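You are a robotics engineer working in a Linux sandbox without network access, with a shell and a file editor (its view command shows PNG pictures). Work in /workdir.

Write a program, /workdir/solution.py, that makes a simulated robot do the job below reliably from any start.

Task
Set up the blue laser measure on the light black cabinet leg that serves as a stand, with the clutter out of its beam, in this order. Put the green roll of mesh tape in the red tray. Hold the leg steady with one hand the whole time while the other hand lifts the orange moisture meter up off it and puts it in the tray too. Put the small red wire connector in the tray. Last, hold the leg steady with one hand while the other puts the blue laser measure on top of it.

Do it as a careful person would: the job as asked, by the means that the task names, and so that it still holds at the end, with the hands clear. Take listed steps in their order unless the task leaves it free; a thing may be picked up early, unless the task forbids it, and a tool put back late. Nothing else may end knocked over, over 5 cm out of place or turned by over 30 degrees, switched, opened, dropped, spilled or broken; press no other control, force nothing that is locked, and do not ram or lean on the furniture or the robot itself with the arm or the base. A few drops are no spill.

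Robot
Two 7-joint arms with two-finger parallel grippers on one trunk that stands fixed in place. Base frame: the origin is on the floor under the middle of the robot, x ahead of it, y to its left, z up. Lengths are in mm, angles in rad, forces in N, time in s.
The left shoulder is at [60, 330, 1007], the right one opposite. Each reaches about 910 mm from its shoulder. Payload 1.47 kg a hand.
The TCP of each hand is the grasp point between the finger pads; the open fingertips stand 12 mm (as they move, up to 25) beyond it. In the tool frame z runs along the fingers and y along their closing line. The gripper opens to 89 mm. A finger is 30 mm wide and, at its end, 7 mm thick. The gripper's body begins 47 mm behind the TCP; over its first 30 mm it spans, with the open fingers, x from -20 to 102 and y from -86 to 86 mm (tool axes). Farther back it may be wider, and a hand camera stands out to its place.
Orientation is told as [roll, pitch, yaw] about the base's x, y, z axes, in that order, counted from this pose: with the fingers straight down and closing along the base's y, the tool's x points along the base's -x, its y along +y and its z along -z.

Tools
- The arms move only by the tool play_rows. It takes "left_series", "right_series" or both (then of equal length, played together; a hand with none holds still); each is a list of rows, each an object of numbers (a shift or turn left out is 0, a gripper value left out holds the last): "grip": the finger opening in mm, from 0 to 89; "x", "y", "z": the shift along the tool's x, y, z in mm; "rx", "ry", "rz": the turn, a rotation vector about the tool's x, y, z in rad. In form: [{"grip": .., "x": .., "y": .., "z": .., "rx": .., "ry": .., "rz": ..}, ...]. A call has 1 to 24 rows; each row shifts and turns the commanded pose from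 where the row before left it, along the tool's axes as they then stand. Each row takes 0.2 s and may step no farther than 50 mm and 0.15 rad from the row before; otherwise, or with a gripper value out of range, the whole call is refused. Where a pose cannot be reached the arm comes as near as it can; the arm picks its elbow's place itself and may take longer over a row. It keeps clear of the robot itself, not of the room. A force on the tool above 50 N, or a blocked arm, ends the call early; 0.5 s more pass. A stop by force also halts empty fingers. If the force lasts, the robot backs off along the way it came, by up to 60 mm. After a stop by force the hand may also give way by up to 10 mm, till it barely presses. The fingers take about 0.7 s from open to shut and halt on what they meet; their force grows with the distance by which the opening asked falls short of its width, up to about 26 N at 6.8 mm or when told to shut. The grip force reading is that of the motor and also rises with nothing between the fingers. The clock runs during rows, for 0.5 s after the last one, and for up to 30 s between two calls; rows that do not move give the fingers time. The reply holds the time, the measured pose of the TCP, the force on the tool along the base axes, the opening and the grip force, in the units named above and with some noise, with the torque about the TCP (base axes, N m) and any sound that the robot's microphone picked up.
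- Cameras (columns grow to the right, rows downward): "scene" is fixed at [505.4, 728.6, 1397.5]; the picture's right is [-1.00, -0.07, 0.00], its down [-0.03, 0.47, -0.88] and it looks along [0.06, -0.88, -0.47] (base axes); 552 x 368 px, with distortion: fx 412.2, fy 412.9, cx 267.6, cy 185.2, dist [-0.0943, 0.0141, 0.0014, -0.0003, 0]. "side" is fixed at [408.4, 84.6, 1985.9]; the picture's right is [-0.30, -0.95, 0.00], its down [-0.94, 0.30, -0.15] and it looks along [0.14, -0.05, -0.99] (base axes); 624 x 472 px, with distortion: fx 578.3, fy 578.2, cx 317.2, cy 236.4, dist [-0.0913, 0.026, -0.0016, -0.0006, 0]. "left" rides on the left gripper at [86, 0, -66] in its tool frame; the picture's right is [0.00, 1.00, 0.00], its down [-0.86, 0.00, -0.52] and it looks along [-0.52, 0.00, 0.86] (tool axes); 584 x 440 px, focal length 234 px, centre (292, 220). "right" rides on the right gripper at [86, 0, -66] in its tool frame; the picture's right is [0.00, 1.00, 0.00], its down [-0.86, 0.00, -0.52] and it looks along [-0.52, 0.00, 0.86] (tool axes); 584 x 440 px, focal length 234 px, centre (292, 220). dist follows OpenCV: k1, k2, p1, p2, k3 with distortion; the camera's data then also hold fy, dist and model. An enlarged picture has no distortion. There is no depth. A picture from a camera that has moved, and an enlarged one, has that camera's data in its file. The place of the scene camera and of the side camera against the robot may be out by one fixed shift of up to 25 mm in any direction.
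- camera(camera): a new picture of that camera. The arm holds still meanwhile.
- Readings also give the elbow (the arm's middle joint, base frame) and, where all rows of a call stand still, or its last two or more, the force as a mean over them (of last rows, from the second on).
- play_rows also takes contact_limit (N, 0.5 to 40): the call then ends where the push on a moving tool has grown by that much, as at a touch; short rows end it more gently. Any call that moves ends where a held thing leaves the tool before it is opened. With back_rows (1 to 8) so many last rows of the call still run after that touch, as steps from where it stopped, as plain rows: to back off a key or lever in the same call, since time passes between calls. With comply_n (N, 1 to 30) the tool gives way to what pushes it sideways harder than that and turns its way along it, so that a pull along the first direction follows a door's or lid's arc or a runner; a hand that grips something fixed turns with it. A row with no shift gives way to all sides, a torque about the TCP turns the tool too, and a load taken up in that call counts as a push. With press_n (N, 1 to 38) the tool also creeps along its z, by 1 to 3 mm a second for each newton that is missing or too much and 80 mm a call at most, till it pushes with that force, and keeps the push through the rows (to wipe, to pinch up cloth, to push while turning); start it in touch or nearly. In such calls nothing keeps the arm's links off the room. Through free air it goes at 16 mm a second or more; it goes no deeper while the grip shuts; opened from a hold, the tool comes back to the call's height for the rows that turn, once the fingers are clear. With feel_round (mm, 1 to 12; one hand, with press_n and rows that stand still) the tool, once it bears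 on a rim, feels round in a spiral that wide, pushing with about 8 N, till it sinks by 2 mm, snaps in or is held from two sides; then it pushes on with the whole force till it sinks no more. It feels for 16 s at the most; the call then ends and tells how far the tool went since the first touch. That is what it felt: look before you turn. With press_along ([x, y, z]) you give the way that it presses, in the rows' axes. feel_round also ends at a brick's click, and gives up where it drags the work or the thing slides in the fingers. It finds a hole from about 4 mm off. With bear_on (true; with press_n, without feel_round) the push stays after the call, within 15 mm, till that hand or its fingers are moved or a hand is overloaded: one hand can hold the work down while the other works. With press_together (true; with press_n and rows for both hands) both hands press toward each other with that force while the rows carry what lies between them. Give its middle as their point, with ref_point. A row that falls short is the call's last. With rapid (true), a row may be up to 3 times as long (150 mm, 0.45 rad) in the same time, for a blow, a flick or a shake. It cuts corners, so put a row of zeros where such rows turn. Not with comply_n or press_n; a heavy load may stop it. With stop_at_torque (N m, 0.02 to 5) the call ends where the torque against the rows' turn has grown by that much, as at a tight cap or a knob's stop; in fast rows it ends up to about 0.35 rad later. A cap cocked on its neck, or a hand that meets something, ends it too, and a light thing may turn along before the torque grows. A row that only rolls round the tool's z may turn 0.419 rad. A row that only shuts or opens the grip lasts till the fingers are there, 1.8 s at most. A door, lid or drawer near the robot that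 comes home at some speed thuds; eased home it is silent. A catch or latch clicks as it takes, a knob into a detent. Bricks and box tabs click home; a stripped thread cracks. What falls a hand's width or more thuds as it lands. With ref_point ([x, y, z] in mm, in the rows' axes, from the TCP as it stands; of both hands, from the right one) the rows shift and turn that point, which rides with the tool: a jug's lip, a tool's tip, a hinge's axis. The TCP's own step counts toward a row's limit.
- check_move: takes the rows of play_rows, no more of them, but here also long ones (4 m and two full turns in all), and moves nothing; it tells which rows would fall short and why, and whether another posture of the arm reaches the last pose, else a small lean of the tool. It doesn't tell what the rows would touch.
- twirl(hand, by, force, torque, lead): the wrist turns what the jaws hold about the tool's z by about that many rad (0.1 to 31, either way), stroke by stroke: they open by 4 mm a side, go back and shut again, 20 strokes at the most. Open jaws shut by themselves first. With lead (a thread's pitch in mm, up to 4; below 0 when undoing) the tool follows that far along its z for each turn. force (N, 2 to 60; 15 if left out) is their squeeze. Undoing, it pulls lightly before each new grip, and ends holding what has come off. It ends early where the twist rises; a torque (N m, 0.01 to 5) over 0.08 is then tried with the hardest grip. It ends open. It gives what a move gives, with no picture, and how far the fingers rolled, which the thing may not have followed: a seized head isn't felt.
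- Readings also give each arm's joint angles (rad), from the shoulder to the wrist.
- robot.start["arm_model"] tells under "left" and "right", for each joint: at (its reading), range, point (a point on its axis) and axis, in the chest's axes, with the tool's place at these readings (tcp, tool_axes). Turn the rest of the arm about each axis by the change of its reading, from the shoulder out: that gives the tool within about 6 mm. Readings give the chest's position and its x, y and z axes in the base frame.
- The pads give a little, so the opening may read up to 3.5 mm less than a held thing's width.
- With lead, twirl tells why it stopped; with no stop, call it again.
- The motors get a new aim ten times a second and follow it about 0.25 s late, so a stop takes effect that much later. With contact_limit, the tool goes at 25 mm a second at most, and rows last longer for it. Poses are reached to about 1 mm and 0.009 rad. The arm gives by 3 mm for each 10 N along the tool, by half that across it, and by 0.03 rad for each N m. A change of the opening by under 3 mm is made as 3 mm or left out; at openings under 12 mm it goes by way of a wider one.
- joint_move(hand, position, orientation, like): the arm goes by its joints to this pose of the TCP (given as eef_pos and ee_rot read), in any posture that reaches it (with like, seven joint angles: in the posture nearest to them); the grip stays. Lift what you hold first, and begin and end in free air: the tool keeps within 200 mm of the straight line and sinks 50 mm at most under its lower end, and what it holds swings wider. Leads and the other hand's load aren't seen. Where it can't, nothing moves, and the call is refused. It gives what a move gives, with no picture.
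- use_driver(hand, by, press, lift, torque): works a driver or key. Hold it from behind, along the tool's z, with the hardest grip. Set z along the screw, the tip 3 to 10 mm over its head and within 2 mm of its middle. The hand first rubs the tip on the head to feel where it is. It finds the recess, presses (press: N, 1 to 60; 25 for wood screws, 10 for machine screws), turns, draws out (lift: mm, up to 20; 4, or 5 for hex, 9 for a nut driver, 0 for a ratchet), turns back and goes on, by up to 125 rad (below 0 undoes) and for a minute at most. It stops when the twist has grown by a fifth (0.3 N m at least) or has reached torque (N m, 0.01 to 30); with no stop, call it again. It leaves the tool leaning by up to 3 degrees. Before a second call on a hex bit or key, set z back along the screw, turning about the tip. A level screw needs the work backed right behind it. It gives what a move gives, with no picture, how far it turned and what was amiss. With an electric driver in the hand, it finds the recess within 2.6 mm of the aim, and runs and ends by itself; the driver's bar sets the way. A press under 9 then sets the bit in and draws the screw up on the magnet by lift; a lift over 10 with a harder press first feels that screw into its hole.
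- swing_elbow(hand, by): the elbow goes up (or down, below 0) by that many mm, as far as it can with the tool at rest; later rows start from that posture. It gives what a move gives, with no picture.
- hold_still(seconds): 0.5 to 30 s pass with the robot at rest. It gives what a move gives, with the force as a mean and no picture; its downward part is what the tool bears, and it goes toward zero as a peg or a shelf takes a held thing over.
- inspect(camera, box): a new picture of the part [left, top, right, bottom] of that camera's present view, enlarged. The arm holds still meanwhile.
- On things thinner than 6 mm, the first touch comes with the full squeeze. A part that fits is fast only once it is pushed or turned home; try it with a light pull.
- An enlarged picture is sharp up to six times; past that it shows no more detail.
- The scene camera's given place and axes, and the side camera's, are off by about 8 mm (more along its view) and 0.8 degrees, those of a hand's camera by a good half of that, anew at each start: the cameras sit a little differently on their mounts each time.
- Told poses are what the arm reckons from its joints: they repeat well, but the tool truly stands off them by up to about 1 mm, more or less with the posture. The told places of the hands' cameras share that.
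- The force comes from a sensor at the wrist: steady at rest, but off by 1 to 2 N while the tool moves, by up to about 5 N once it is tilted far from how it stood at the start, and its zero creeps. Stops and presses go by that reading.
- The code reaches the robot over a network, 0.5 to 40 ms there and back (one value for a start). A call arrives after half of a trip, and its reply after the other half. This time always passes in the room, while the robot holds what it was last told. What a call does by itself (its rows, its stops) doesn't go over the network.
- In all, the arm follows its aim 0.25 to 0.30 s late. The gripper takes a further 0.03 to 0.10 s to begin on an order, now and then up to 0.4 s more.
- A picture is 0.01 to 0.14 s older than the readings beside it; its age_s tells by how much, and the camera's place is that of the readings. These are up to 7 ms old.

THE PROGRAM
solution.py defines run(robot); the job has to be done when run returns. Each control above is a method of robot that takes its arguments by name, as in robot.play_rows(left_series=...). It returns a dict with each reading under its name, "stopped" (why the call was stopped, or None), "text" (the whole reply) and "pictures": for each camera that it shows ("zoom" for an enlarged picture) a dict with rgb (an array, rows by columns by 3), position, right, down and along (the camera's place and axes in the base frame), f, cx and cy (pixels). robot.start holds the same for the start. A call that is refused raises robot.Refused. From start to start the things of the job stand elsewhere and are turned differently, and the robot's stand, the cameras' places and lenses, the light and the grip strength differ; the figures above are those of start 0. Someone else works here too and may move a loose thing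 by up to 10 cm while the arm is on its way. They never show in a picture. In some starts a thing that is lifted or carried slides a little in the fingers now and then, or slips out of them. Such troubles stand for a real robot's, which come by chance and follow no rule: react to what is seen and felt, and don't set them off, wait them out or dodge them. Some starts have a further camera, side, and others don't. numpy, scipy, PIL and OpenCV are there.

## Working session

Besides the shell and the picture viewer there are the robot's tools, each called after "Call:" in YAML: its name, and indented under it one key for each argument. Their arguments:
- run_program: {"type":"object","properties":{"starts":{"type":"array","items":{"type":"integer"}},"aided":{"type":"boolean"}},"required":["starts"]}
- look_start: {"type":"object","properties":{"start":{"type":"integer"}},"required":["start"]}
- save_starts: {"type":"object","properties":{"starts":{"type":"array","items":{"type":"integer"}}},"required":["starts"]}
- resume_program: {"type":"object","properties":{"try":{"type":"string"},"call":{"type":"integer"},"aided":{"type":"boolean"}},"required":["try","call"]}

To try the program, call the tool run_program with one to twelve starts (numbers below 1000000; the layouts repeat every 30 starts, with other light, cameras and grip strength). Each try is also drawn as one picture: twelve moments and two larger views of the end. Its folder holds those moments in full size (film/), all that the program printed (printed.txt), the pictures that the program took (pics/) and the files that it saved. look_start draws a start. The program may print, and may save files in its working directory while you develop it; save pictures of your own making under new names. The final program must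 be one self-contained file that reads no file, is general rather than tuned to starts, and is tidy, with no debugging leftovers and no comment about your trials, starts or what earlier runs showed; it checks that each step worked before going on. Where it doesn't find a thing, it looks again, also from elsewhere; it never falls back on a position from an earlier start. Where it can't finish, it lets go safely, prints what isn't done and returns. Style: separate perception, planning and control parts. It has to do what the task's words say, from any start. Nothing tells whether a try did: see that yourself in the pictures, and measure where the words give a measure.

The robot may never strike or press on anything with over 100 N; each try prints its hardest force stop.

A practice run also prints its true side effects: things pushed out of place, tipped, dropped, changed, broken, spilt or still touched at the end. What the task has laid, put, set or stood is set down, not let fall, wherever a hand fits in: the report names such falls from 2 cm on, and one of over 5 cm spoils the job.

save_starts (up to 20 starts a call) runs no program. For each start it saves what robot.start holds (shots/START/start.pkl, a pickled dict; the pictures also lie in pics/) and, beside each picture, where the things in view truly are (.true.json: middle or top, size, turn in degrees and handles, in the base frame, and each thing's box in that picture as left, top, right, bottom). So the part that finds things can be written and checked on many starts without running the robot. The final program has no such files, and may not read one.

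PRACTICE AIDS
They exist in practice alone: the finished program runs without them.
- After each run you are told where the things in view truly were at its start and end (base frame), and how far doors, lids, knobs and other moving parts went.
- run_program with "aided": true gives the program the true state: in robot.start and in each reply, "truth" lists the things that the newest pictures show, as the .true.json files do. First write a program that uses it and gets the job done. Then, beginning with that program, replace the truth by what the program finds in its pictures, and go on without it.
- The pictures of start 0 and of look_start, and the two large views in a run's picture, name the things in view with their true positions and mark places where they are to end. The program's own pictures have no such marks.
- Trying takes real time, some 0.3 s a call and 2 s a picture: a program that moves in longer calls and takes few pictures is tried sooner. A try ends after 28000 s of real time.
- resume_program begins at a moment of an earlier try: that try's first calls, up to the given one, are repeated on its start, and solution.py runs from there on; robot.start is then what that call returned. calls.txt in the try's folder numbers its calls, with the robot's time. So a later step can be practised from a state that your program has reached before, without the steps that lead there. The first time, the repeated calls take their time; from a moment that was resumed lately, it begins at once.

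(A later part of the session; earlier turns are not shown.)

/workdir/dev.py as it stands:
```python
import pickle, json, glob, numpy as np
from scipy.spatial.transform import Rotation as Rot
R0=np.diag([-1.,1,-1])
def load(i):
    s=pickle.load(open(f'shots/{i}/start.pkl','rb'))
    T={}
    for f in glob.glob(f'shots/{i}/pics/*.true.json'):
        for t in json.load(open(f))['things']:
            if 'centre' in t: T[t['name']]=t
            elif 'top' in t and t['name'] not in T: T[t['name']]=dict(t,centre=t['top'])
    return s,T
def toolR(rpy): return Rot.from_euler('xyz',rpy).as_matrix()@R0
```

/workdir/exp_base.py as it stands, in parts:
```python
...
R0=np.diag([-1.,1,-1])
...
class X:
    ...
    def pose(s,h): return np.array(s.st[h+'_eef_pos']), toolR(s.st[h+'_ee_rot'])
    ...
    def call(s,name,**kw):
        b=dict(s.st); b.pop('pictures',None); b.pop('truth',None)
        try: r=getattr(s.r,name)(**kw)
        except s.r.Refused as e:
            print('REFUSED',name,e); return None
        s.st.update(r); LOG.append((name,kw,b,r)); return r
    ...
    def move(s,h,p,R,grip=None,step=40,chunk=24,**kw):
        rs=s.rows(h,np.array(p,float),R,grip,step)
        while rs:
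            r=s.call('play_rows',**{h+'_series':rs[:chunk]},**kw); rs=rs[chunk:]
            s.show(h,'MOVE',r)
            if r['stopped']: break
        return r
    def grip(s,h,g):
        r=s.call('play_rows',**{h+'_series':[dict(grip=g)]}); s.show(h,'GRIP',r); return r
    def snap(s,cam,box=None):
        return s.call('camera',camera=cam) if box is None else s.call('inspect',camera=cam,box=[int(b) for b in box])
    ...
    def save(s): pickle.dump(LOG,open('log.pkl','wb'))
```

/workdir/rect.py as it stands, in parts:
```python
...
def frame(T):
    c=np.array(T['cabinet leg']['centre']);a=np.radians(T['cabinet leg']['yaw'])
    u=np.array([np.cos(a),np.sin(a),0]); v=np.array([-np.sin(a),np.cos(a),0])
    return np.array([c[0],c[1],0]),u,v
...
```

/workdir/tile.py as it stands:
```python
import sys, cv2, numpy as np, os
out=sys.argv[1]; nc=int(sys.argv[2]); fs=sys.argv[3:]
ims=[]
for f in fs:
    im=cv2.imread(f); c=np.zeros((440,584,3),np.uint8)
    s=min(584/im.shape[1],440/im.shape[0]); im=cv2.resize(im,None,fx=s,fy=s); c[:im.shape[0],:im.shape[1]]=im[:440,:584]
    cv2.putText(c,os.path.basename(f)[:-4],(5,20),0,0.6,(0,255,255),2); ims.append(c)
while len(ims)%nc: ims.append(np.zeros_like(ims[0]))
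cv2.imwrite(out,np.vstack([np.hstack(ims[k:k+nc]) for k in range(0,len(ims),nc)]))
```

Call:
run_program:
  starts: [0,2,3,9,12]
  aided: true

```text
start 0: the program ran to its end; ended at 46 s after 40 calls; force stops 0; side effects: none; picture: runs/005_start0/film.png
truly, at the start (base frame, mm): mesh tape middle [691.0, -322.0, 915.0], turned -83.0 degrees; punch list tray top [529.0, -105.0, 894.0], turned -45.0 degrees; cabinet leg middle [706.0, 72.0, 940.0], turned -135.0 degrees; moisture meter middle [700.0, 67.0, 1004.0], turned -135.0 degrees; wire connector middle [601.0, 47.0, 903.0], turned 110.0 degrees; laser measure middle [735.0, 214.0, 905.0], turned -9.0 degrees; moisture meter power switch middle [741.0, 108.0, 1025.0], turned to -0.0 degrees (shut 0.0, open 50.0); punch list tray middle [529.0, -105.0, 920.0], turned -45.0 degrees
truly, at the end (base frame, mm): mesh tape middle [691.0, -322.0, 915.0], turned -83.0 degrees; punch list tray top [529.0, -105.0, 894.0], turned -45.0 degrees; cabinet leg middle [706.0, 72.0, 940.0], turned -135.0 degrees; moisture meter middle [700.0, 67.0, 1004.0], turned -135.0 degrees; wire connector middle [601.0, 47.0, 903.0], turned 110.0 degrees; laser measure middle [735.0, 214.0, 905.0], turned -9.0 degrees; punch list tray middle [529.0, -105.0, 920.0], turned -45.0 degrees; laser measure power switch middle [688.0, 222.0, 927.0], turned to 0.0 degrees (shut 0.0, open 50.0); laser measure measure key middle [719.0, 216.0, 924.0], slid to -0.0 (shut 0.0, open 4.0); moisture meter power switch middle [741.0, 108.0, 1025.0], turned to -0.0 degrees (shut 0.0, open 50.0)
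truly, parts that move: moisture meter power switch turns from 0 (shut) to 50 (open) degrees: -0 at the start, -0 to -0 on the way, -0 at the end; laser measure power switch turns from 0 (shut) to 50 (open) degrees: 0 at the start, 0 to 0 on the way, 0 at the end; laser measure measure key slides from 0 (shut) to 4 (open) mm: -0 at the start, -0 to -0 on the way, -0 at the end
0.958] F [0.3, -0.2, 0.9] g 88.8 0.1  []
MOVE left 28.7 [401.8, 296.4, 1120.3] [0.0, 0.293, 3.14] q [0.335, -0.695, -0.141, 2.283, -0.159, 1.265, 0.239] F [0.0, -0.4, 0.6] g 88.8 0.1  []
MOVE right 31.2 [616.2, -323.4, 1099.5] [0.005, 0.293, -3.13] q [0.014, 0.03, 0.0, 1.719, -0.005, 1.1, 0.005] F [-0.3, 0.2, -0.1] g 88.8 0.2  []
MOVE right 33.5 [589.6, -379.5, 1083.3] [0.0, 0.599, -2.632] q [-0.026, -0.155, -0.18, 2.063, 0.492, 0.824, -0.983] F [0.1, 0.3, -0.2] g 88.8 0.1  []
MOVE right 35.3 [515.0, -202.7, 1103.4] [-0.007, 0.281, -2.687] q [0.061, -0.243, 0.161, 1.984, 0.119, 1.126, -0.269] F [-0.3, 0.2, 0.0] g 88.8 0.1 stopped in row 7 (right hand): the arm was blocked (hand on something outside); the commanded pose is now the measured one ['the right wrist leant on something, up to 64 N', 'stops so far: 1', 'stopped in row 7 (right hand): the arm was blocked (hand on something outside); the commanded pose is now the measured one']
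MOVE right 36.6 [472.0, -183.8, 1085.4] [0.003, 0.452, -2.197] q [0.19, -0.414, 0.016, 2.236, 0.36, 1.004, -0.883] F [0.2, 0.7, 0.0] g 88.8 0.1  ['stops so far: 1']
MOVE right 38.7 [515.9, -120.6, 1081.9] [0.002, 0.496, -2.37] q [0.195, -0.264, 0.155, 2.152, 0.321, 0.813, -0.586] F [0.1, 0.5, -0.2] g 88.8 0.0 stopped in row 4 (right hand): the arm was blocked (hand on something outside); the commanded pose is now the measured one ['the right wrist leant on something, up to 42 N', 'hardest press of base, trunk or arm so far: 32 N', 'stops so far: 2', 'stopped in row 4 (right hand): the arm was blocked (hand on something outside); the commanded pose is now the measured one']
MOVE right 40.9 [630.9, -59.4, 1084.7] [0.002, 0.879, -2.089] q [0.258, 0.105, 0.063, 1.871, 0.951, 0.677, -1.356] F [0.2, 0.2, -0.2] g 88.8 0.1  ['hardest press of base, trunk or arm so far: 32 N', 'stops so far: 2']
GRIP right 42.0 [631.0, -59.7, 1084.9] [0.002, 0.88, -2.08] q [0.255, 0.106, 0.061, 1.866, 0.953, 0.688, -1.365] F [0.2, 0.3, -0.4] g 40.0 0.0  ['hardest press of base, trunk or arm so far: 32 N', 'stops so far: 2']
GRIP right 43.2 [630.9, -59.7, 1084.8] [0.002, 0.88, -2.079] q [0.255, 0.106, 0.061, 1.866, 0.953, 0.688, -1.365] F [0.1, 0.3, -0.3] g 88.5 0.1  ['hardest press of base, trunk or arm so far: 32 N', 'stops so far: 2']
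MOVE right 45.9 [398.6, -296.6, 1121.0] [0.0, 0.305, 3.134] q [-0.14, -0.721, 0.173, 2.299, 0.113, 1.251, -0.005] F [-0.7, 0.1, -0.2] g 88.5 0.1  ['hardest press of base, trunk or arm so far: 32 N', 'stops so far: 2']

start 2: the program ran to its end; ended at 46 s after 40 calls; force stops 0; side effects: none; picture: runs/005_start2/film.png
truly, at the start (base frame, mm): mesh tape middle [659.0, -287.0, 915.0], turned 67.0 degrees; punch list tray top [450.0, -97.0, 894.0], turned -45.0 degrees; cabinet leg middle [627.0, 80.0, 940.0], turned -135.0 degrees; moisture meter middle [622.0, 75.0, 1004.0], turned -135.0 degrees; wire connector middle [713.0, 37.0, 903.0], turned -157.0 degrees; laser measure middle [695.0, 231.0, 905.0], turned -87.0 degrees; moisture meter power switch middle [663.0, 116.0, 1025.0], turned to -0.0 degrees (shut 0.0, open 50.0); punch list tray middle [450.0, -97.0, 920.0], turned -45.0 degrees
truly, at the end (base frame, mm): mesh tape middle [659.0, -287.0, 915.0], turned 67.0 degrees; punch list tray top [450.0, -97.0, 894.0], turned -45.0 degrees; cabinet leg middle [627.0, 80.0, 940.0], turned -135.0 degrees; moisture meter middle [622.0, 75.0, 1004.0], turned -135.0 degrees; wire connector middle [713.0, 37.0, 903.0], turned -157.0 degrees; laser measure middle [695.0, 231.0, 905.0], turned -87.0 degrees; punch list tray middle [450.0, -97.0, 920.0], turned -45.0 degrees; moisture meter power switch middle [663.0, 116.0, 1025.0], turned to -0.0 degrees (shut 0.0, open 50.0); laser measure power switch middle [692.0, 280.0, 927.0], turned to 0.0 degrees (shut 0.0, open 50.0); laser measure measure key middle [694.0, 248.0, 924.0], slid to -0.0 (shut 0.0, open 4.0)
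truly, parts that move: moisture meter power switch turns from 0 (shut) to 50 (open) degrees: -0 at the start, -0 to -0 on the way, -0 at the end; laser measure measure key slides from 0 (shut) to 4 (open) mm: -0 at the start, -0 to -0 on the way, -0 at the end; laser measure power switch turns from 0 (shut) to 50 (open) degrees: 0 at the start, 0 to 0 on the way, 0 at the end
.234, 0.922, 0.778] F [0.1, -0.3, -0.2] g 88.8 0.0  []
GRIP left 25.3 [354.3, -63.6, 1084.9] [-0.003, 0.473, 2.808] q [0.583, -0.264, 0.414, 2.1, -0.234, 0.922, 0.778] F [-0.1, -0.4, 0.0] g 40.5 0.1  []
GRIP left 26.4 [354.3, -63.5, 1084.9] [-0.003, 0.473, 2.808] q [0.583, -0.264, 0.414, 2.1, -0.234, 0.922, 0.778] F [-0.1, -0.4, -0.3] g 88.8 0.1  []
MOVE left 28.9 [398.6, 297.2, 1120.3] [0.002, 0.297, -3.136] q [0.412, -0.717, -0.19, 2.292, -0.206, 1.272, 0.286] F [-0.3, -0.6, -0.1] g 88.8 0.0  []
MOVE right 31.2 [596.9, -291.5, 1103.6] [0.002, 0.227, -3.07] q [0.04, 0.021, 0.033, 1.691, -0.002, 1.203, 0.002] F [-0.1, -0.2, 0.2] g 88.8 0.1  []
MOVE right 33.5 [568.6, -346.0, 1083.5] [-0.007, 0.522, -2.578] q [0.009, -0.202, -0.148, 2.079, 0.396, 0.895, -0.901] F [-0.1, -0.1, 0.0] g 88.8 0.0  []
MOVE right 35.1 [477.5, -221.0, 1098.0] [0.0, 0.321, -2.592] q [0.059, -0.401, 0.117, 2.155, 0.182, 1.093, -0.435] F [0.0, 0.0, -0.3] g 88.8 0.0 stopped in row 6 (right hand): the arm was blocked; the commanded pose is now the measured one ['the right wrist leant on something, up to 40 N', 'stops so far: 1', 'stopped in row 6 (right hand): the arm was blocked; the commanded pose is now the measured one']
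MOVE right 36.4 [400.9, -181.7, 1084.6] [0.002, 0.452, -2.103] q [0.25, -0.639, -0.01, 2.395, 0.354, 1.084, -0.918] F [0.1, 0.0, -0.3] g 88.8 0.0  ['the right wrist leant on something, up to 4 N', 'stops so far: 1']
MOVE right 39.1 [545.8, 20.1, 1109.3] [0.002, 0.441, -2.517] q [0.243, 0.079, 0.398, 1.709, -0.044, 0.92, 0.028] F [-0.1, 0.0, -0.2] g 88.8 0.0  ['stops so far: 1']
MOVE right 40.4 [552.7, -5.8, 1098.2] [-0.023, 0.578, -2.292] q [0.168, -0.016, 0.36, 1.897, 0.304, 0.733, -0.501] F [0.2, 0.1, -0.1] g 88.8 0.0 stopped in row 4 (right hand): the arm was blocked; the commanded pose is now the measured one ['the right wrist leant on something, up to 20 N', 'stops so far: 2', 'stopped in row 4 (right hand): the arm was blocked; the commanded pose is now the measured one']
GRIP right 41.5 [552.9, -5.6, 1098.3] [-0.023, 0.573, -2.293] q [0.168, -0.012, 0.36, 1.892, 0.295, 0.74, -0.492] F [0.0, 0.0, 0.2] g 39.6 0.3  ['stops so far: 2']
GRIP right 42.6 [552.9, -5.6, 1098.3] [-0.023, 0.573, -2.293] q [0.168, -0.012, 0.36, 1.892, 0.295, 0.74, -0.492] F [0.0, 0.2, 0.0] g 88.8 0.1  ['stops so far: 2']
MOVE right 45.8 [400.6, -295.9, 1119.9] [-0.002, 0.295, -3.138] q [-0.117, -0.703, 0.155, 2.288, 0.105, 1.255, -0.005] F [0.0, 0.0, 0.1] g 88.8 0.1  ['stops so far: 2']

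start 3: the program ran to its end; ended at 51 s after 40 calls; force stops 0; side effects: none; picture: runs/005_start3/film.png
truly, at the start (base frame, mm): mesh tape middle [682.0, -296.0, 915.0], turned 103.0 degrees; punch list tray top [446.0, -44.0, 894.0], turned 147.0 degrees; cabinet leg middle [622.0, 156.0, 940.0], turned -135.0 degrees; moisture meter middle [616.0, 151.0, 1004.0], turned -135.0 degrees; wire connector middle [542.0, 91.0, 903.0], turned 169.0 degrees; laser measure middle [836.0, 328.0, 905.0], turned -74.0 degrees; moisture meter power switch middle [657.0, 192.0, 1025.0], turned to -0.0 degrees (shut 0.0, open 50.0); punch list tray middle [446.0, -44.0, 920.0], turned 147.0 degrees
truly, at the end (base frame, mm): mesh tape middle [682.0, -296.0, 915.0], turned 103.0 degrees; punch list tray top [446.0, -44.0, 894.0], turned 147.0 degrees; cabinet leg middle [622.0, 156.0, 940.0], turned -135.0 degrees; moisture meter middle [616.0, 151.0, 1004.0], turned -135.0 degrees; wire connector middle [542.0, 91.0, 903.0], turned 169.0 degrees; laser measure middle [836.0, 328.0, 905.0], turned -74.0 degrees; moisture meter power switch middle [657.0, 192.0, 1025.0], turned to -0.0 degrees (shut 0.0, open 50.0); punch list tray middle [446.0, -44.0, 920.0], turned 147.0 degrees
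truly, parts that move: moisture meter power switch turns from 0 (shut) to 50 (open) degrees: -0 at the start, -0 to -0 on the way, -0 at the end; laser measure power switch turns from 0 (shut) to 50 (open) degrees: 0 at the start, 0 to 0 on the way, 0 at the end; laser measure measure key slides from 0 (shut) to 4 (open) mm: -0 at the start, -0 to -0 on the way, -0 at the end
3, -0.391, 0.384, 2.197, -0.152, 0.951, 0.721] F [0.4, -0.6, 0.7] g 40.0 0.0  []
GRIP left 28.3 [351.8, -17.0, 1084.8] [0.002, 0.449, 2.873] q [0.543, -0.391, 0.384, 2.197, -0.152, 0.951, 0.721] F [0.0, -0.4, 0.3] g 88.5 0.0  []
MOVE left 30.5 [399.8, 297.3, 1120.3] [0.0, 0.3, -3.142] q [0.389, -0.712, -0.176, 2.29, -0.194, 1.267, 0.271] F [0.4, -0.2, 0.3] g 88.5 0.1  []
MOVE right 33.1 [611.0, -298.4, 1100.1] [0.0, 0.272, -3.086] q [0.038, 0.031, 0.019, 1.707, 0.0, 1.133, 0.002] F [-0.2, 0.6, -1.0] g 88.8 0.0  []
MOVE right 35.5 [585.0, -356.9, 1082.4] [0.002, 0.576, -2.586] q [0.003, -0.168, -0.166, 2.07, 0.464, 0.841, -0.965] F [-0.9, 1.4, -1.4] g 88.8 0.1  []
MOVE right 38.5 [438.7, -159.0, 1099.0] [-0.009, 0.239, -2.572] q [0.113, -0.414, 0.229, 2.124, 0.166, 1.196, -0.279] F [0.2, 0.6, -0.8] g 88.8 0.0 stopped in row 9 (right hand): the arm was blocked (hand on something outside); the commanded pose is now the measured one ['the right wrist leant on something, up to 66 N', 'hardest press of base, trunk or arm so far: 65 N', 'stops so far: 1', 'stopped in row 9 (right hand): the arm was blocked (hand on something outside); the commanded pose is now the measured one']
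MOVE right 40.2 [404.8, -133.0, 1084.8] [0.002, 0.448, -2.005] q [0.316, -0.548, 0.037, 2.334, 0.38, 1.058, -0.923] F [0.3, 0.6, -0.6] g 88.8 0.1  ['hardest press of base, trunk or arm so far: 65 N', 'stops so far: 1']
MOVE right 43.0 [533.5, 78.6, 1100.1] [-0.002, 0.541, -2.428] q [0.326, 0.113, 0.407, 1.749, -0.066, 0.749, 0.04] F [-0.6, 1.0, -1.3] g 88.8 0.1  ['hardest press of base, trunk or arm so far: 65 N', 'stops so far: 1']
MOVE right 45.4 [570.5, 18.6, 1084.1] [0.005, 0.84, -1.929] q [0.093, 0.072, 0.394, 1.908, 0.859, 0.674, -1.292] F [-0.6, 1.1, -0.7] g 88.8 0.0  ['hardest press of base, trunk or arm so far: 65 N', 'stops so far: 1']
GRIP right 46.6 [570.0, 19.1, 1084.0] [0.005, 0.84, -1.927] q [0.094, 0.072, 0.394, 1.908, 0.859, 0.674, -1.29] F [-0.6, 1.0, -0.8] g 40.0 0.1  ['hardest press of base, trunk or arm so far: 65 N', 'stops so far: 1']
GRIP right 47.8 [570.1, 19.1, 1084.0] [0.005, 0.84, -1.929] q [0.094, 0.072, 0.394, 1.908, 0.859, 0.674, -1.29] F [-0.6, 1.0, -0.8] g 88.5 0.0  ['hardest press of base, trunk or arm so far: 65 N', 'stops so far: 1']
MOVE right 50.7 [401.1, -298.1, 1120.4] [-0.002, 0.293, -3.138] q [-0.361, -0.735, 0.304, 2.279, 0.244, 1.283, -0.141] F [-0.3, 0.7, -0.9] g 88.5 0.0  ['hardest press of base, trunk or arm so far: 65 N', 'stops so far: 1']

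start 9: the program ran to its end; ended at 48 s after 40 calls; force stops 1, the hardest at 50 N; side effects: none; picture: runs/005_start9/film.png
truly, at the start (base frame, mm): mesh tape middle [666.0, -288.0, 915.0], turned -48.0 degrees; punch list tray top [443.0, -89.0, 894.0], turned -45.0 degrees; cabinet leg middle [619.0, 88.0, 940.0], turned -135.0 degrees; moisture meter middle [614.0, 83.0, 1004.0], turned -135.0 degrees; wire connector middle [571.0, -49.0, 903.0], turned -135.0 degrees; laser measure middle [875.0, 270.0, 905.0], turned -159.0 degrees; punch list tray middle [443.0, -89.0, 920.0], turned -45.0 degrees; moisture meter power switch middle [655.0, 123.0, 1025.0], turned to -0.0 degrees (shut 0.0, open 50.0)
truly, at the end (base frame, mm): mesh tape middle [666.0, -288.0, 915.0], turned -48.0 degrees; punch list tray top [443.0, -89.0, 894.0], turned -45.0 degrees; cabinet leg middle [619.0, 88.0, 940.0], turned -135.0 degrees; moisture meter middle [614.0, 83.0, 1004.0], turned -135.0 degrees; wire connector middle [571.0, -49.0, 903.0], turned -135.0 degrees; laser measure middle [875.0, 270.0, 905.0], turned -159.0 degrees; punch list tray middle [443.0, -89.0, 920.0], turned -45.0 degrees; moisture meter power switch middle [655.0, 123.0, 1025.0], turned to -0.0 degrees (shut 0.0, open 50.0)
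truly, parts that move: moisture meter power switch turns from 0 (shut) to 50 (open) degrees: -0 at the start, -0 to -0 on the way, -0 at the end; laser measure measure key slides from 0 (shut) to 4 (open) mm: -0 at the start, -0 to -0 on the way, -0 at the end; laser measure power switch turns from 0 (shut) to 50 (open) degrees: 0 at the start, 0 to 0 on the way, 0 at the end
9 0.2  []
MOVE right 35.5 [572.1, -347.6, 1085.5] [-0.002, 0.543, -2.571] q [0.012, -0.199, -0.157, 2.08, 0.417, 0.88, -0.927] F [-0.1, 0.0, 0.1] g 88.9 0.0  []
MOVE right 38.1 [462.6, -229.4, 1092.6] [-0.02, 0.295, -2.627] q [0.056, -0.44, 0.106, 2.189, 0.183, 1.124, -0.415] F [0.2, -0.3, 0.2] g 88.9 0.1 stopped in row 7 (right hand): the arm was blocked (hand on something outside); the commanded pose is now the measured one ['the right wrist leant on something, up to 40 N', 'hardest press of base, trunk or arm so far: 40 N', 'stops so far: 1', 'stopped in row 7 (right hand): the arm was blocked (hand on something outside); the commanded pose is now the measured one']
MOVE right 39.7 [395.0, -174.2, 1084.8] [0.002, 0.448, -2.082] q [0.271, -0.644, -0.007, 2.398, 0.351, 1.089, -0.911] F [-0.1, -0.5, -0.5] g 88.9 0.0  ['hardest press of base, trunk or arm so far: 40 N', 'stops so far: 1']
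MOVE right 41.9 [537.8, 27.9, 1109.4] [-0.003, 0.44, -2.496] q [0.258, 0.072, 0.398, 1.714, -0.031, 0.922, 0.017] F [0.1, -0.1, -0.4] g 88.9 0.0  ['hardest press of base, trunk or arm so far: 40 N', 'stops so far: 1']
MOVE right 43.2 [548.3, -2.9, 1097.4] [-0.019, 0.585, -2.251] q [0.18, -0.023, 0.349, 1.908, 0.335, 0.733, -0.555] F [0.1, -0.3, -0.1] g 88.9 0.1 stopped in row 5 (right hand): the force on the tool passed its limit at 50 N (the readings are from after the stop); the commanded pose is now the measured one ['the right wrist leant on something, up to 15 N', 'hardest press of base, trunk or arm so far: 40 N', 'stops so far: 2, the hardest at 50 N', 'stopped in row 5 (right hand): the force on the tool passed its limit at 50 N (the readings are from after the stop); the commanded pose is now the measured one']
GRIP right 44.4 [548.6, -2.6, 1097.9] [-0.017, 0.585, -2.251] q [0.18, -0.023, 0.347, 1.906, 0.333, 0.733, -0.553] F [0.2, 0.1, 0.3] g 39.6 0.1  ['the right wrist leant on something, up to 7 N', 'hardest press of base, trunk or arm so far: 40 N', 'stops so far: 2, the hardest at 50 N']
GRIP right 45.6 [548.6, -2.7, 1097.9] [-0.017, 0.585, -2.251] q [0.18, -0.023, 0.347, 1.906, 0.332, 0.733, -0.553] F [0.2, -0.1, 0.2] g 88.9 0.0  ['hardest press of base, trunk or arm so far: 40 N', 'stops so far: 2, the hardest at 50 N']
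MOVE right 48.0 [399.0, -296.7, 1119.4] [-0.002, 0.304, 3.14] q [-0.122, -0.717, 0.159, 2.302, 0.108, 1.248, -0.003] F [0.1, 0.0, -0.1] g 88.9 0.0  ['hardest press of base, trunk or arm so far: 40 N', 'stops so far: 2, the hardest at 50 N']

start 12: the program ran to its end; ended at 45 s after 40 calls; force stops 0; side effects: none; picture: runs/005_start12/film.png
truly, at the start (base frame, mm): mesh tape middle [663.0, -235.0, 915.0], turned 117.0 degrees; punch list tray top [424.0, -52.0, 894.0], turned -48.0 degrees; cabinet leg middle [659.0, 119.0, 940.0], turned -135.0 degrees; moisture meter middle [654.0, 113.0, 1004.0], turned -135.0 degrees; wire connector middle [635.0, 204.0, 903.0], turned 111.0 degrees; laser measure middle [738.0, 236.0, 905.0], turned 173.0 degrees; punch list tray middle [424.0, -52.0, 920.0], turned -48.0 degrees; moisture meter power switch middle [695.0, 154.0, 1025.0], turned to -0.0 degrees (shut 0.0, open 50.0)
truly, at the end (base frame, mm): mesh tape middle [663.0, -235.0, 915.0], turned 117.0 degrees; punch list tray top [424.0, -52.0, 894.0], turned -48.0 degrees; cabinet leg middle [659.0, 119.0, 940.0], turned -135.0 degrees; moisture meter middle [654.0, 113.0, 1004.0], turned -135.0 degrees; wire connector middle [635.0, 204.0, 903.0], turned 111.0 degrees; laser measure middle [738.0, 236.0, 905.0], turned 173.0 degrees; punch list tray middle [424.0, -52.0, 920.0], turned -48.0 degrees; moisture meter power switch middle [695.0, 154.0, 1025.0], turned to -0.0 degrees (shut 0.0, open 50.0); laser measure measure key middle [754.0, 234.0, 924.0], slid to -0.0 (shut 0.0, open 4.0); laser measure power switch middle [786.0, 230.0, 927.0], turned to 0.0 degrees (shut 0.0, open 50.0)
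truly, parts that move: moisture meter power switch turns from 0 (shut) to 50 (open) degrees: -0 at the start, -0 to -0 on the way, -0 at the end; laser measure measure key slides from 0 (shut) to 4 (open) mm: -0 at the start, -0 to -0 on the way, -0 at the end; laser measure power switch turns from 0 (shut) to 50 (open) degrees: 0 at the start, 0 to 0 on the way, 0 at the end
0.487, 2.231, -0.07, 0.944, 0.665] F [0.4, -0.3, 0.1] g 88.8 0.2  []
GRIP left 26.0 [330.9, -22.1, 1084.3] [0.002, 0.454, 2.833] q [0.459, -0.452, 0.485, 2.231, -0.068, 0.944, 0.663] F [0.2, 0.0, 0.0] g 40.0 0.0  []
GRIP left 27.2 [330.9, -22.1, 1084.3] [0.002, 0.454, 2.833] q [0.459, -0.452, 0.485, 2.231, -0.068, 0.944, 0.663] F [0.3, -0.2, -0.1] g 88.8 0.0  []
MOVE left 29.6 [399.5, 297.8, 1120.9] [0.006, 0.297, -3.14] q [0.29, -0.703, -0.115, 2.29, -0.131, 1.26, 0.213] F [0.5, 0.1, -0.2] g 88.8 0.0  []
MOVE right 31.6 [598.8, -246.0, 1100.1] [0.0, 0.243, -2.988] q [0.066, 0.031, 0.089, 1.695, -0.003, 1.173, 0.003] F [-0.2, -0.1, -0.7] g 88.8 0.1  []
MOVE right 33.2 [574.5, -302.7, 1086.5] [0.009, 0.553, -2.48] q [0.033, -0.197, -0.094, 2.08, 0.438, 0.869, -0.941] F [-0.5, -0.8, -0.6] g 88.8 0.1  []
MOVE right 35.5 [385.7, -81.5, 1112.3] [-0.005, 0.145, -2.494] q [0.166, -0.377, 0.384, 2.005, 0.164, 1.346, -0.138] F [-0.5, -0.1, -0.2] g 88.8 0.0  []
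MOVE right 37.1 [384.8, -140.8, 1084.8] [-0.002, 0.457, -1.984] q [0.319, -0.623, 0.023, 2.384, 0.389, 1.089, -0.948] F [-0.5, -0.4, -0.2] g 88.8 0.0  []
MOVE right 38.9 [496.4, -22.5, 1090.3] [0.005, 0.499, -2.3] q [0.258, -0.178, 0.295, 2.051, 0.255, 0.791, -0.415] F [-0.4, -0.5, -0.4] g 88.8 0.0 stopped in row 6 (right hand): the arm was blocked; the commanded pose is now the measured one ['the right wrist leant on something, up to 48 N', 'stops so far: 1', 'stopped in row 6 (right hand): the arm was blocked; the commanded pose is now the measured one']
MOVE right 40.6 [487.9, -9.9, 1088.1] [0.004, 0.546, -2.246] q [0.284, -0.197, 0.291, 2.096, 0.323, 0.731, -0.496] F [-0.5, -0.1, -0.7] g 88.8 0.0 stopped in row 2 (right hand): the arm was blocked (hand on something outside); the commanded pose is now the measured one ['the right wrist leant on something, up to 26 N', 'stops so far: 2', 'stopped in row 2 (right hand): the arm was blocked (hand on something outside); the commanded pose is now the measured one']
GRIP right 41.9 [487.7, -9.7, 1088.3] [0.004, 0.546, -2.245] q [0.284, -0.197, 0.291, 2.094, 0.321, 0.731, -0.496] F [-0.5, -0.3, -0.6] g 39.7 0.0  ['stops so far: 2']
GRIP right 43.1 [487.7, -9.7, 1088.4] [0.004, 0.546, -2.245] q [0.284, -0.197, 0.291, 2.094, 0.321, 0.731, -0.496] F [-0.3, -0.4, -0.5] g 88.8 0.0  ['stops so far: 2']
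MOVE right 45.3 [399.7, -297.2, 1119.7] [-0.002, 0.302, 3.138] q [-0.075, -0.709, 0.126, 2.299, 0.077, 1.246, 0.024] F [-0.3, 0.0, -0.2] g 88.8 0.1  ['stops so far: 2']
```

```bash
cd /workdir; cat > wr.py <<'E'
from rect import *
np.set_printoptions(precision=0,suppress=True,linewidth=200)
def fk(m,q):
    R=np.eye(3);p=np.zeros(3);pts=[];ax=[]
    for j in range(7):
        a=np.array(m['axis'][j]);o=np.array(m['point'][j]); pts.append(R@o+p); ax.append(R@a)
        Q=Rot.from_rotvec(a*(q[j]-m['at'][j])).as_matrix(); p=R@(o-Q@o)+p; R=R@Q
    pts.append(R@np.array(m['tcp'])+p)
    return np.array(pts)+[0,0,1007],np.array(ax)
if __name__=='__main__':
  for i,front in ((0,-198),(2,-137),(3,-130),(9,-125),(12,-182)):
    s,T=load(i);o,u,v=frame(T);M=np.array([u,v,[0,0,1]])
    L=pickle.load(open(f'runs/005_start{i}/log.pkl','rb'))
    for n,(name,kw,b,r) in enumerate(L):
        if 'right_series' in kw:
            P,A=fk(s['arm_model']['right'],r['right_joint angles']); P=(P-o)@M.T-[0,front,0]
            print(i,n+1,r['clock'],'W',P[5],'flange',P[6],'tcp',P[7],'STOP' if r['stopped'] else '', 'leant' in r['text'])
E
python3 wr.py | head -60; python3 tile.py v/a.png 3 runs/005_start{0,3}/film/{08,09,10}*.png
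```

```text
0 3 5.7 W [ 731.  350. 1377.] flange [ 729.  426. 1280.] tcp [ 729.  426. 1130.]  False
0 25 31.2 W [ 446.  313. 1314.] flange [ 374.  383. 1243.] tcp [ 343.  414. 1099.]  False
0 27 33.5 W [ 551.  327. 1263.] flange [ 482.  412. 1207.] tcp [ 401.  435. 1083.]  False
0 29 35.3 W [ 455.  194. 1321.] flange [ 369.  244. 1248.] tcp [ 329.  257. 1104.] STOP True
0 31 36.6 W [ 505.  178. 1286.] flange [ 411.  223. 1220.] tcp [ 347.  213. 1085.]  False
0 33 38.7 W [ 443.  154. 1269.] flange [ 342.  198. 1214.] tcp [ 270.  200. 1082.] STOP True
0 35 40.9 W [ 359.  219. 1229.] flange [ 257.  268. 1180.] tcp [ 146.  238. 1084.]  False
0 37 42.0 W [ 359.  221. 1230.] flange [ 258.  270. 1181.] tcp [ 146.  238. 1085.]  False
0 39 43.2 W [ 359.  221. 1230.] flange [ 258.  270. 1181.] tcp [ 146.  238. 1085.]  False
0 40 45.9 W [ 580.  136. 1333.] flange [ 509.  209. 1264.] tcp [ 478.  241. 1121.]  False
2 3 5.6 W [ 680.  352. 1377.] flange [ 672.  427. 1280.] tcp [ 672.  427. 1130.]  False
2 25 31.2 W [ 382.  293. 1327.] flange [ 309.  356. 1250.] tcp [ 284.  378. 1104.]  False
2 27 33.5 W [ 490.  304. 1274.] flange [ 415.  381. 1214.] tcp [ 342.  397. 1084.]  False
2 29 35.1 W [ 450.  180. 1310.] flange [ 364.  234. 1239.] tcp [ 319.  245. 1097.] STOP True
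2 31 36.4 W [ 505.  140. 1287.] flange [ 408.  178. 1220.] tcp [ 345.  162. 1085.]  True
2 33 39.1 W [ 272.   96. 1299.] flange [ 163.  112. 1244.] tcp [ 100.  122. 1108.]  False
2 35 40.4 W [ 306.  126. 1270.] flange [ 194.  153. 1224.] tcp [ 113.  144. 1099.] STOP True
2 37 41.5 W [ 305.  126. 1270.] flange [ 193.  153. 1224.] tcp [ 113.  145. 1098.]  False
2 39 42.6 W [ 305.  126. 1270.] flange [ 193.  153. 1224.] tcp [ 113.  145. 1098.]  False
2 40 45.8 W [ 529.  141. 1334.] flange [ 457.  212. 1264.] tcp [ 426.  243. 1120.]  False
3 3 6.2 W [ 702.  292. 1377.] flange [ 700.  368. 1279.] tcp [ 700.  367. 1130.]  False
3 25 33.1 W [ 434.  351. 1318.] flange [ 360.  417. 1244.] tcp [ 330.  443. 1100.]  False
3 27 35.5 W [ 541.  366. 1266.] flange [ 468.  448. 1208.] tcp [ 389.  466. 1082.]  False
3 29 38.5 W [ 475.  177. 1322.] flange [ 387.  217. 1244.] tcp [ 353.  223. 1099.] STOP True
3 31 40.2 W [ 518.  175. 1287.] flange [ 419.  203. 1219.] tcp [ 358.  181. 1084.]  False
3 33 43.0 W [ 309.  112. 1272.] flange [ 194.  117. 1228.] tcp [ 117.  122. 1099.]  False
3 35 45.4 W [ 344.  205. 1232.] flange [ 235.  236. 1183.] tcp [ 134.  191. 1083.]  False
3 37 46.6 W [ 344.  205. 1232.] flange [ 235.  236. 1183.] tcp [ 134.  190. 1083.]  False
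3 39 47.8 W [ 344.  205. 1232.] flange [ 235.  236. 1183.] tcp [ 134.  190. 1083.]  False
3 40 50.7 W [ 572.  187. 1335.] flange [ 508.  265. 1264.] tcp [ 477.  295. 1121.]  False
9 3 5.7 W [ 679.  349. 1377.] flange [ 674.  425. 1280.] tcp [ 674.  425. 1130.]  False
9 25 33.9 W [ 381.  295. 1323.] flange [ 308.  359. 1247.] tcp [ 281.  383. 1101.]  False
9 27 35.5 W [ 491.  305. 1273.] flange [ 417.  384. 1213.] tcp [ 341.  400. 1085.]  False
9 29 38.1 W [ 462.  177. 1309.] flange [ 378.  230. 1236.] tcp [ 335.  239. 1093.] STOP True
9 31 39.7 W [ 503.  134. 1287.] flange [ 406.  169. 1219.] tcp [ 344.  152. 1084.]  False
9 33 41.9 W [ 273.   88. 1300.] flange [ 163.  102. 1245.] tcp [ 100.  110. 1109.]  False
9 35 43.2 W [ 307.  124. 1268.] flange [ 196.  150. 1223.] tcp [ 114.  139. 1098.] STOP True
9 37 44.4 W [ 308.  125. 1269.] flange [ 196.  151. 1224.] tcp [ 114.  140. 1099.]  True
9 39 45.6 W [ 308.  125. 1269.] flange [ 196.  151. 1224.] tcp [ 114.  140. 1099.]  False
9 40 48.0 W [ 531.  138. 1332.] flange [ 459.  210. 1262.] tcp [ 427.  241. 1119.]  False
12 3 6.1 W [ 449.  139. 1376.] flange [ 373.  149. 1279.] tcp [ 373.  149. 1129.]  False
12 25 31.6 W [ 409.  319. 1322.] flange [ 330.  377. 1246.] tcp [ 301.  398. 1101.]  False
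12 27 33.2 W [ 516.  337. 1273.] flange [ 436.  409. 1214.] tcp [ 358.  421. 1087.]  False
12 29 35.5 W [ 443.  106. 1346.] flange [ 356.  128. 1261.] tcp [ 335.  131. 1113.]  False
12 31 37.1 W [ 539.  169. 1287.] flange [ 439.  196. 1219.] tcp [ 378.  172. 1085.]  False
12 33 38.9 W [ 396.  145. 1274.] flange [ 287.  170. 1222.] tcp [ 215.  167. 1091.] STOP True
12 35 40.6 W [ 400.  136. 1264.] flange [ 290.  160. 1216.] tcp [ 212.  152. 1088.] STOP True
12 37 41.9 W [ 400.  136. 1265.] flange [ 289.  160. 1217.] tcp [ 212.  152. 1090.]  False
12 39 43.1 W [ 400.  136. 1265.] flange [ 289.  160. 1217.] tcp [ 212.  152. 1090.]  False
12 40 45.3 W [ 582.  191. 1333.] flange [ 509.  262. 1263.] tcp [ 478.  293. 1120.]  False
```

View /workdir/v/a.png

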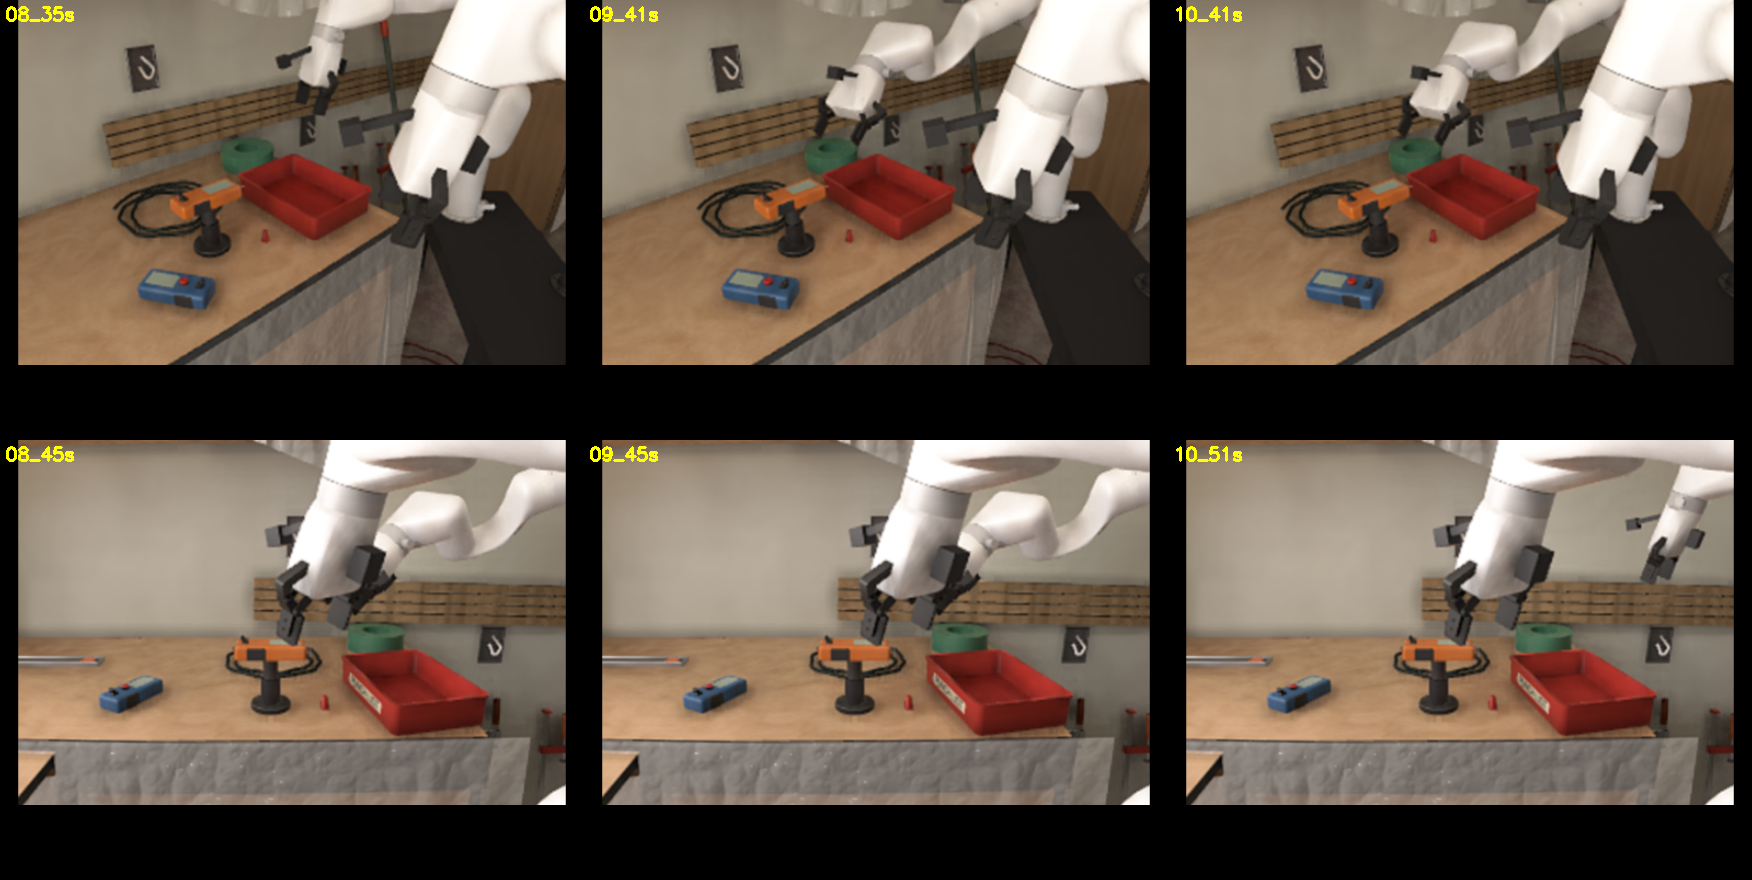

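```bash
cd /workdir; cat exp_base.py > solution.py; cat >> solution.py <<'E'
def orient(az,tilt):
    return Rot.from_euler('z',az).as_matrix()@Rot.from_euler('y',-tilt).as_matrix()@np.diag([1.,-1,-1])
def rpy(R): return [float(a) for a in Rot.from_matrix(R@R0.T).as_euler('xyz')]
def run(robot):
    x=X(robot); x.show=lambda *a:None
    for h,y0,ys in (('left',330,(260,160,60,-20)),('right',-330,(-100,-180,-250,-290,-330))):
        r=x.call('joint_move',hand=h,position=[450,y0,1200],orientation=rpy(orient(0,0.6)),like=[0,0,0,1.6,0,1.6,0])
        x.grip(h,0)
        R=orient(0,np.pi/2)
        x.move(h,[600,y0,1300],R); x.snap(h)
        x.move(h,[600,y0*.3,1300],R); x.snap(h)
        R=R@Rot.from_rotvec([0,0,np.pi]).as_matrix() if 0 else R
        R=orient(0,np.pi/2+0.2)@Rot.from_rotvec([0,0,1.5708 if h=='left' else -1.5708]).as_matrix()
        for y in ys:
            out=[]
            for z in (1440,1400,1365,1345,1325,1305,1285):
                x.move(h,[650,y,z],R)
                r=x.move(h,[790,y,z],R,contact_limit=2.5)
                p,Rm=x.pose(h); tip=p+25*Rm[:,2]
                out.append(f"z{tip[2]:.0f}:{'HIT' if r['stopped'] else 'free'} x{tip[0]:.0f} F{np.round(r[h+'_wrist_force'])}" + (' LEAN' if 'leant' in r['text'] else ''))
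                x.move(h,[650,y,z],R)
                if not r['stopped']: break
            print(h,'y',y,' | '.join(out))
        x.move(h,[550,y0*1.3,1250],R)
    x.save()
E
```

```text
(no output)
```

Call:
run_program:
  starts: [25]
  aided: true

```text
start 25: the program ran to its end; ended at 321 s after 143 calls; force stops 1, the hardest at 50 N; side effects: none; picture: runs/006_start25/film.png
truly, at the start (base frame, mm): mesh tape middle [952.0, -179.0, 915.0], turned 104.0 degrees; punch list tray top [703.0, -160.0, 894.0], turned 168.0 degrees; cabinet leg middle [756.0, 100.0, 940.0], turned -90.0 degrees; moisture meter middle [756.0, 93.0, 1004.0], turned -90.0 degrees; wire connector middle [624.0, 205.0, 903.0], turned 45.0 degrees; laser measure middle [888.0, 290.0, 905.0], turned -101.0 degrees
truly, at the end (base frame, mm): mesh tape middle [952.0, -179.0, 915.0], turned 104.0 degrees; punch list tray top [703.0, -160.0, 894.0], turned 168.0 degrees; cabinet leg middle [756.0, 100.0, 940.0], turned -90.0 degrees; moisture meter middle [756.0, 93.0, 1004.0], turned -90.0 degrees; wire connector middle [624.0, 205.0, 903.0], turned 45.0 degrees; laser measure middle [888.0, 290.0, 905.0], turned -101.0 degrees; moisture meter power switch middle [756.0, 150.0, 1025.0], turned to -0.0 degrees (shut 0.0, open 50.0)
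truly, parts that move: moisture meter power switch turns from 0 (shut) to 50 (open) degrees: -0 at the start, -0 to -0 on the way, -0 at the end; laser measure measure key slides from 0 (shut) to 4 (open) mm: -0 at the start, -0 to -0 on the way, -0 at the end; laser measure power switch turns from 0 (shut) to 50 (open) degrees: 0 at the start, 0 to 0 on the way, 0 at the end
left y 260 z1444:HIT x752 F[-2. -1. -2.] | z1406:HIT x755 F[-1. -1. -1.] | z1369:free x814 F[ 0. -1. -0.]
left y 160 z1445:HIT x740 F[-1. -1. -1.] | z1404:HIT x740 F[-1. -1. -1.] | z1369:HIT x802 F[-1. -1. -2.] | z1349:HIT x815 F[ 0. -1. -2.] | z1330:free x814 F[ 1. -1.  0.]
left y 60 z1444:HIT x734 F[-0. -1. -1.] | z1404:HIT x735 F[-0. -1. -1.] | z1370:HIT x737 F[-0. -1. -0.] | z1350:HIT x740 F[ 0. -1. -0.] | z1330:HIT x801 F[ 1. -1. -0.] | z1309:free x814 F[ 1. -1. -0.]
left y -20 z1445:HIT x741 F[-0. -1. -0.] | z1405:HIT x744 F[-1. -1. -1.] | z1370:HIT x746 F[-0. -1. -1.] | z1350:HIT x747 F[-0. -1. -0.] | z1329:HIT x748 F[-0. -1. -1.] | z1307:HIT x808 F[ 1. -0. -4.] | z1290:free x814 F[ 1. -1. -0.]
right y -100 z1445:HIT x748 F[-2. -0. -1.] | z1406:HIT x750 F[-1.  0. -1.] | z1369:HIT x750 F[-2.  0. -0.] | z1349:HIT x750 F[-2. -0. -1.] | z1330:HIT x751 F[-1.  0. -1.] | z1310:HIT x755 F[-1. -0. -0.] | z1291:free x815 F[-0. -0. -0.]
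right y -180 z1445:HIT x749 F[-2. -1. -1.] | z1405:HIT x750 F[-1. -0. -1.] | z1369:HIT x750 F[-0. -0. -0.] | z1349:HIT x751 F[-2. -1. -1.] | z1330:HIT x751 F[-2. -0. -1.] | z1309:HIT x769 F[-1. -1. -2.] | z1290:free x815 F[ 0. -0.  0.]
right y -250 z1444:HIT x754 F[-1.  0. -0.] | z1405:HIT x755 F[-1.  0.  0.] | z1371:HIT x755 F[-2. -0. -1.] | z1351:HIT x755 F[-1. -1. -0.] | z1330:HIT x758 F[-1. -0. -0.] | z1311:free x815 F[ 0. -0.  0.]
right y -290 z1445:free x814 F[ 0. -0.  0.]
right y -330 z1445:free x814 F[ 0. -1.  0.]
```

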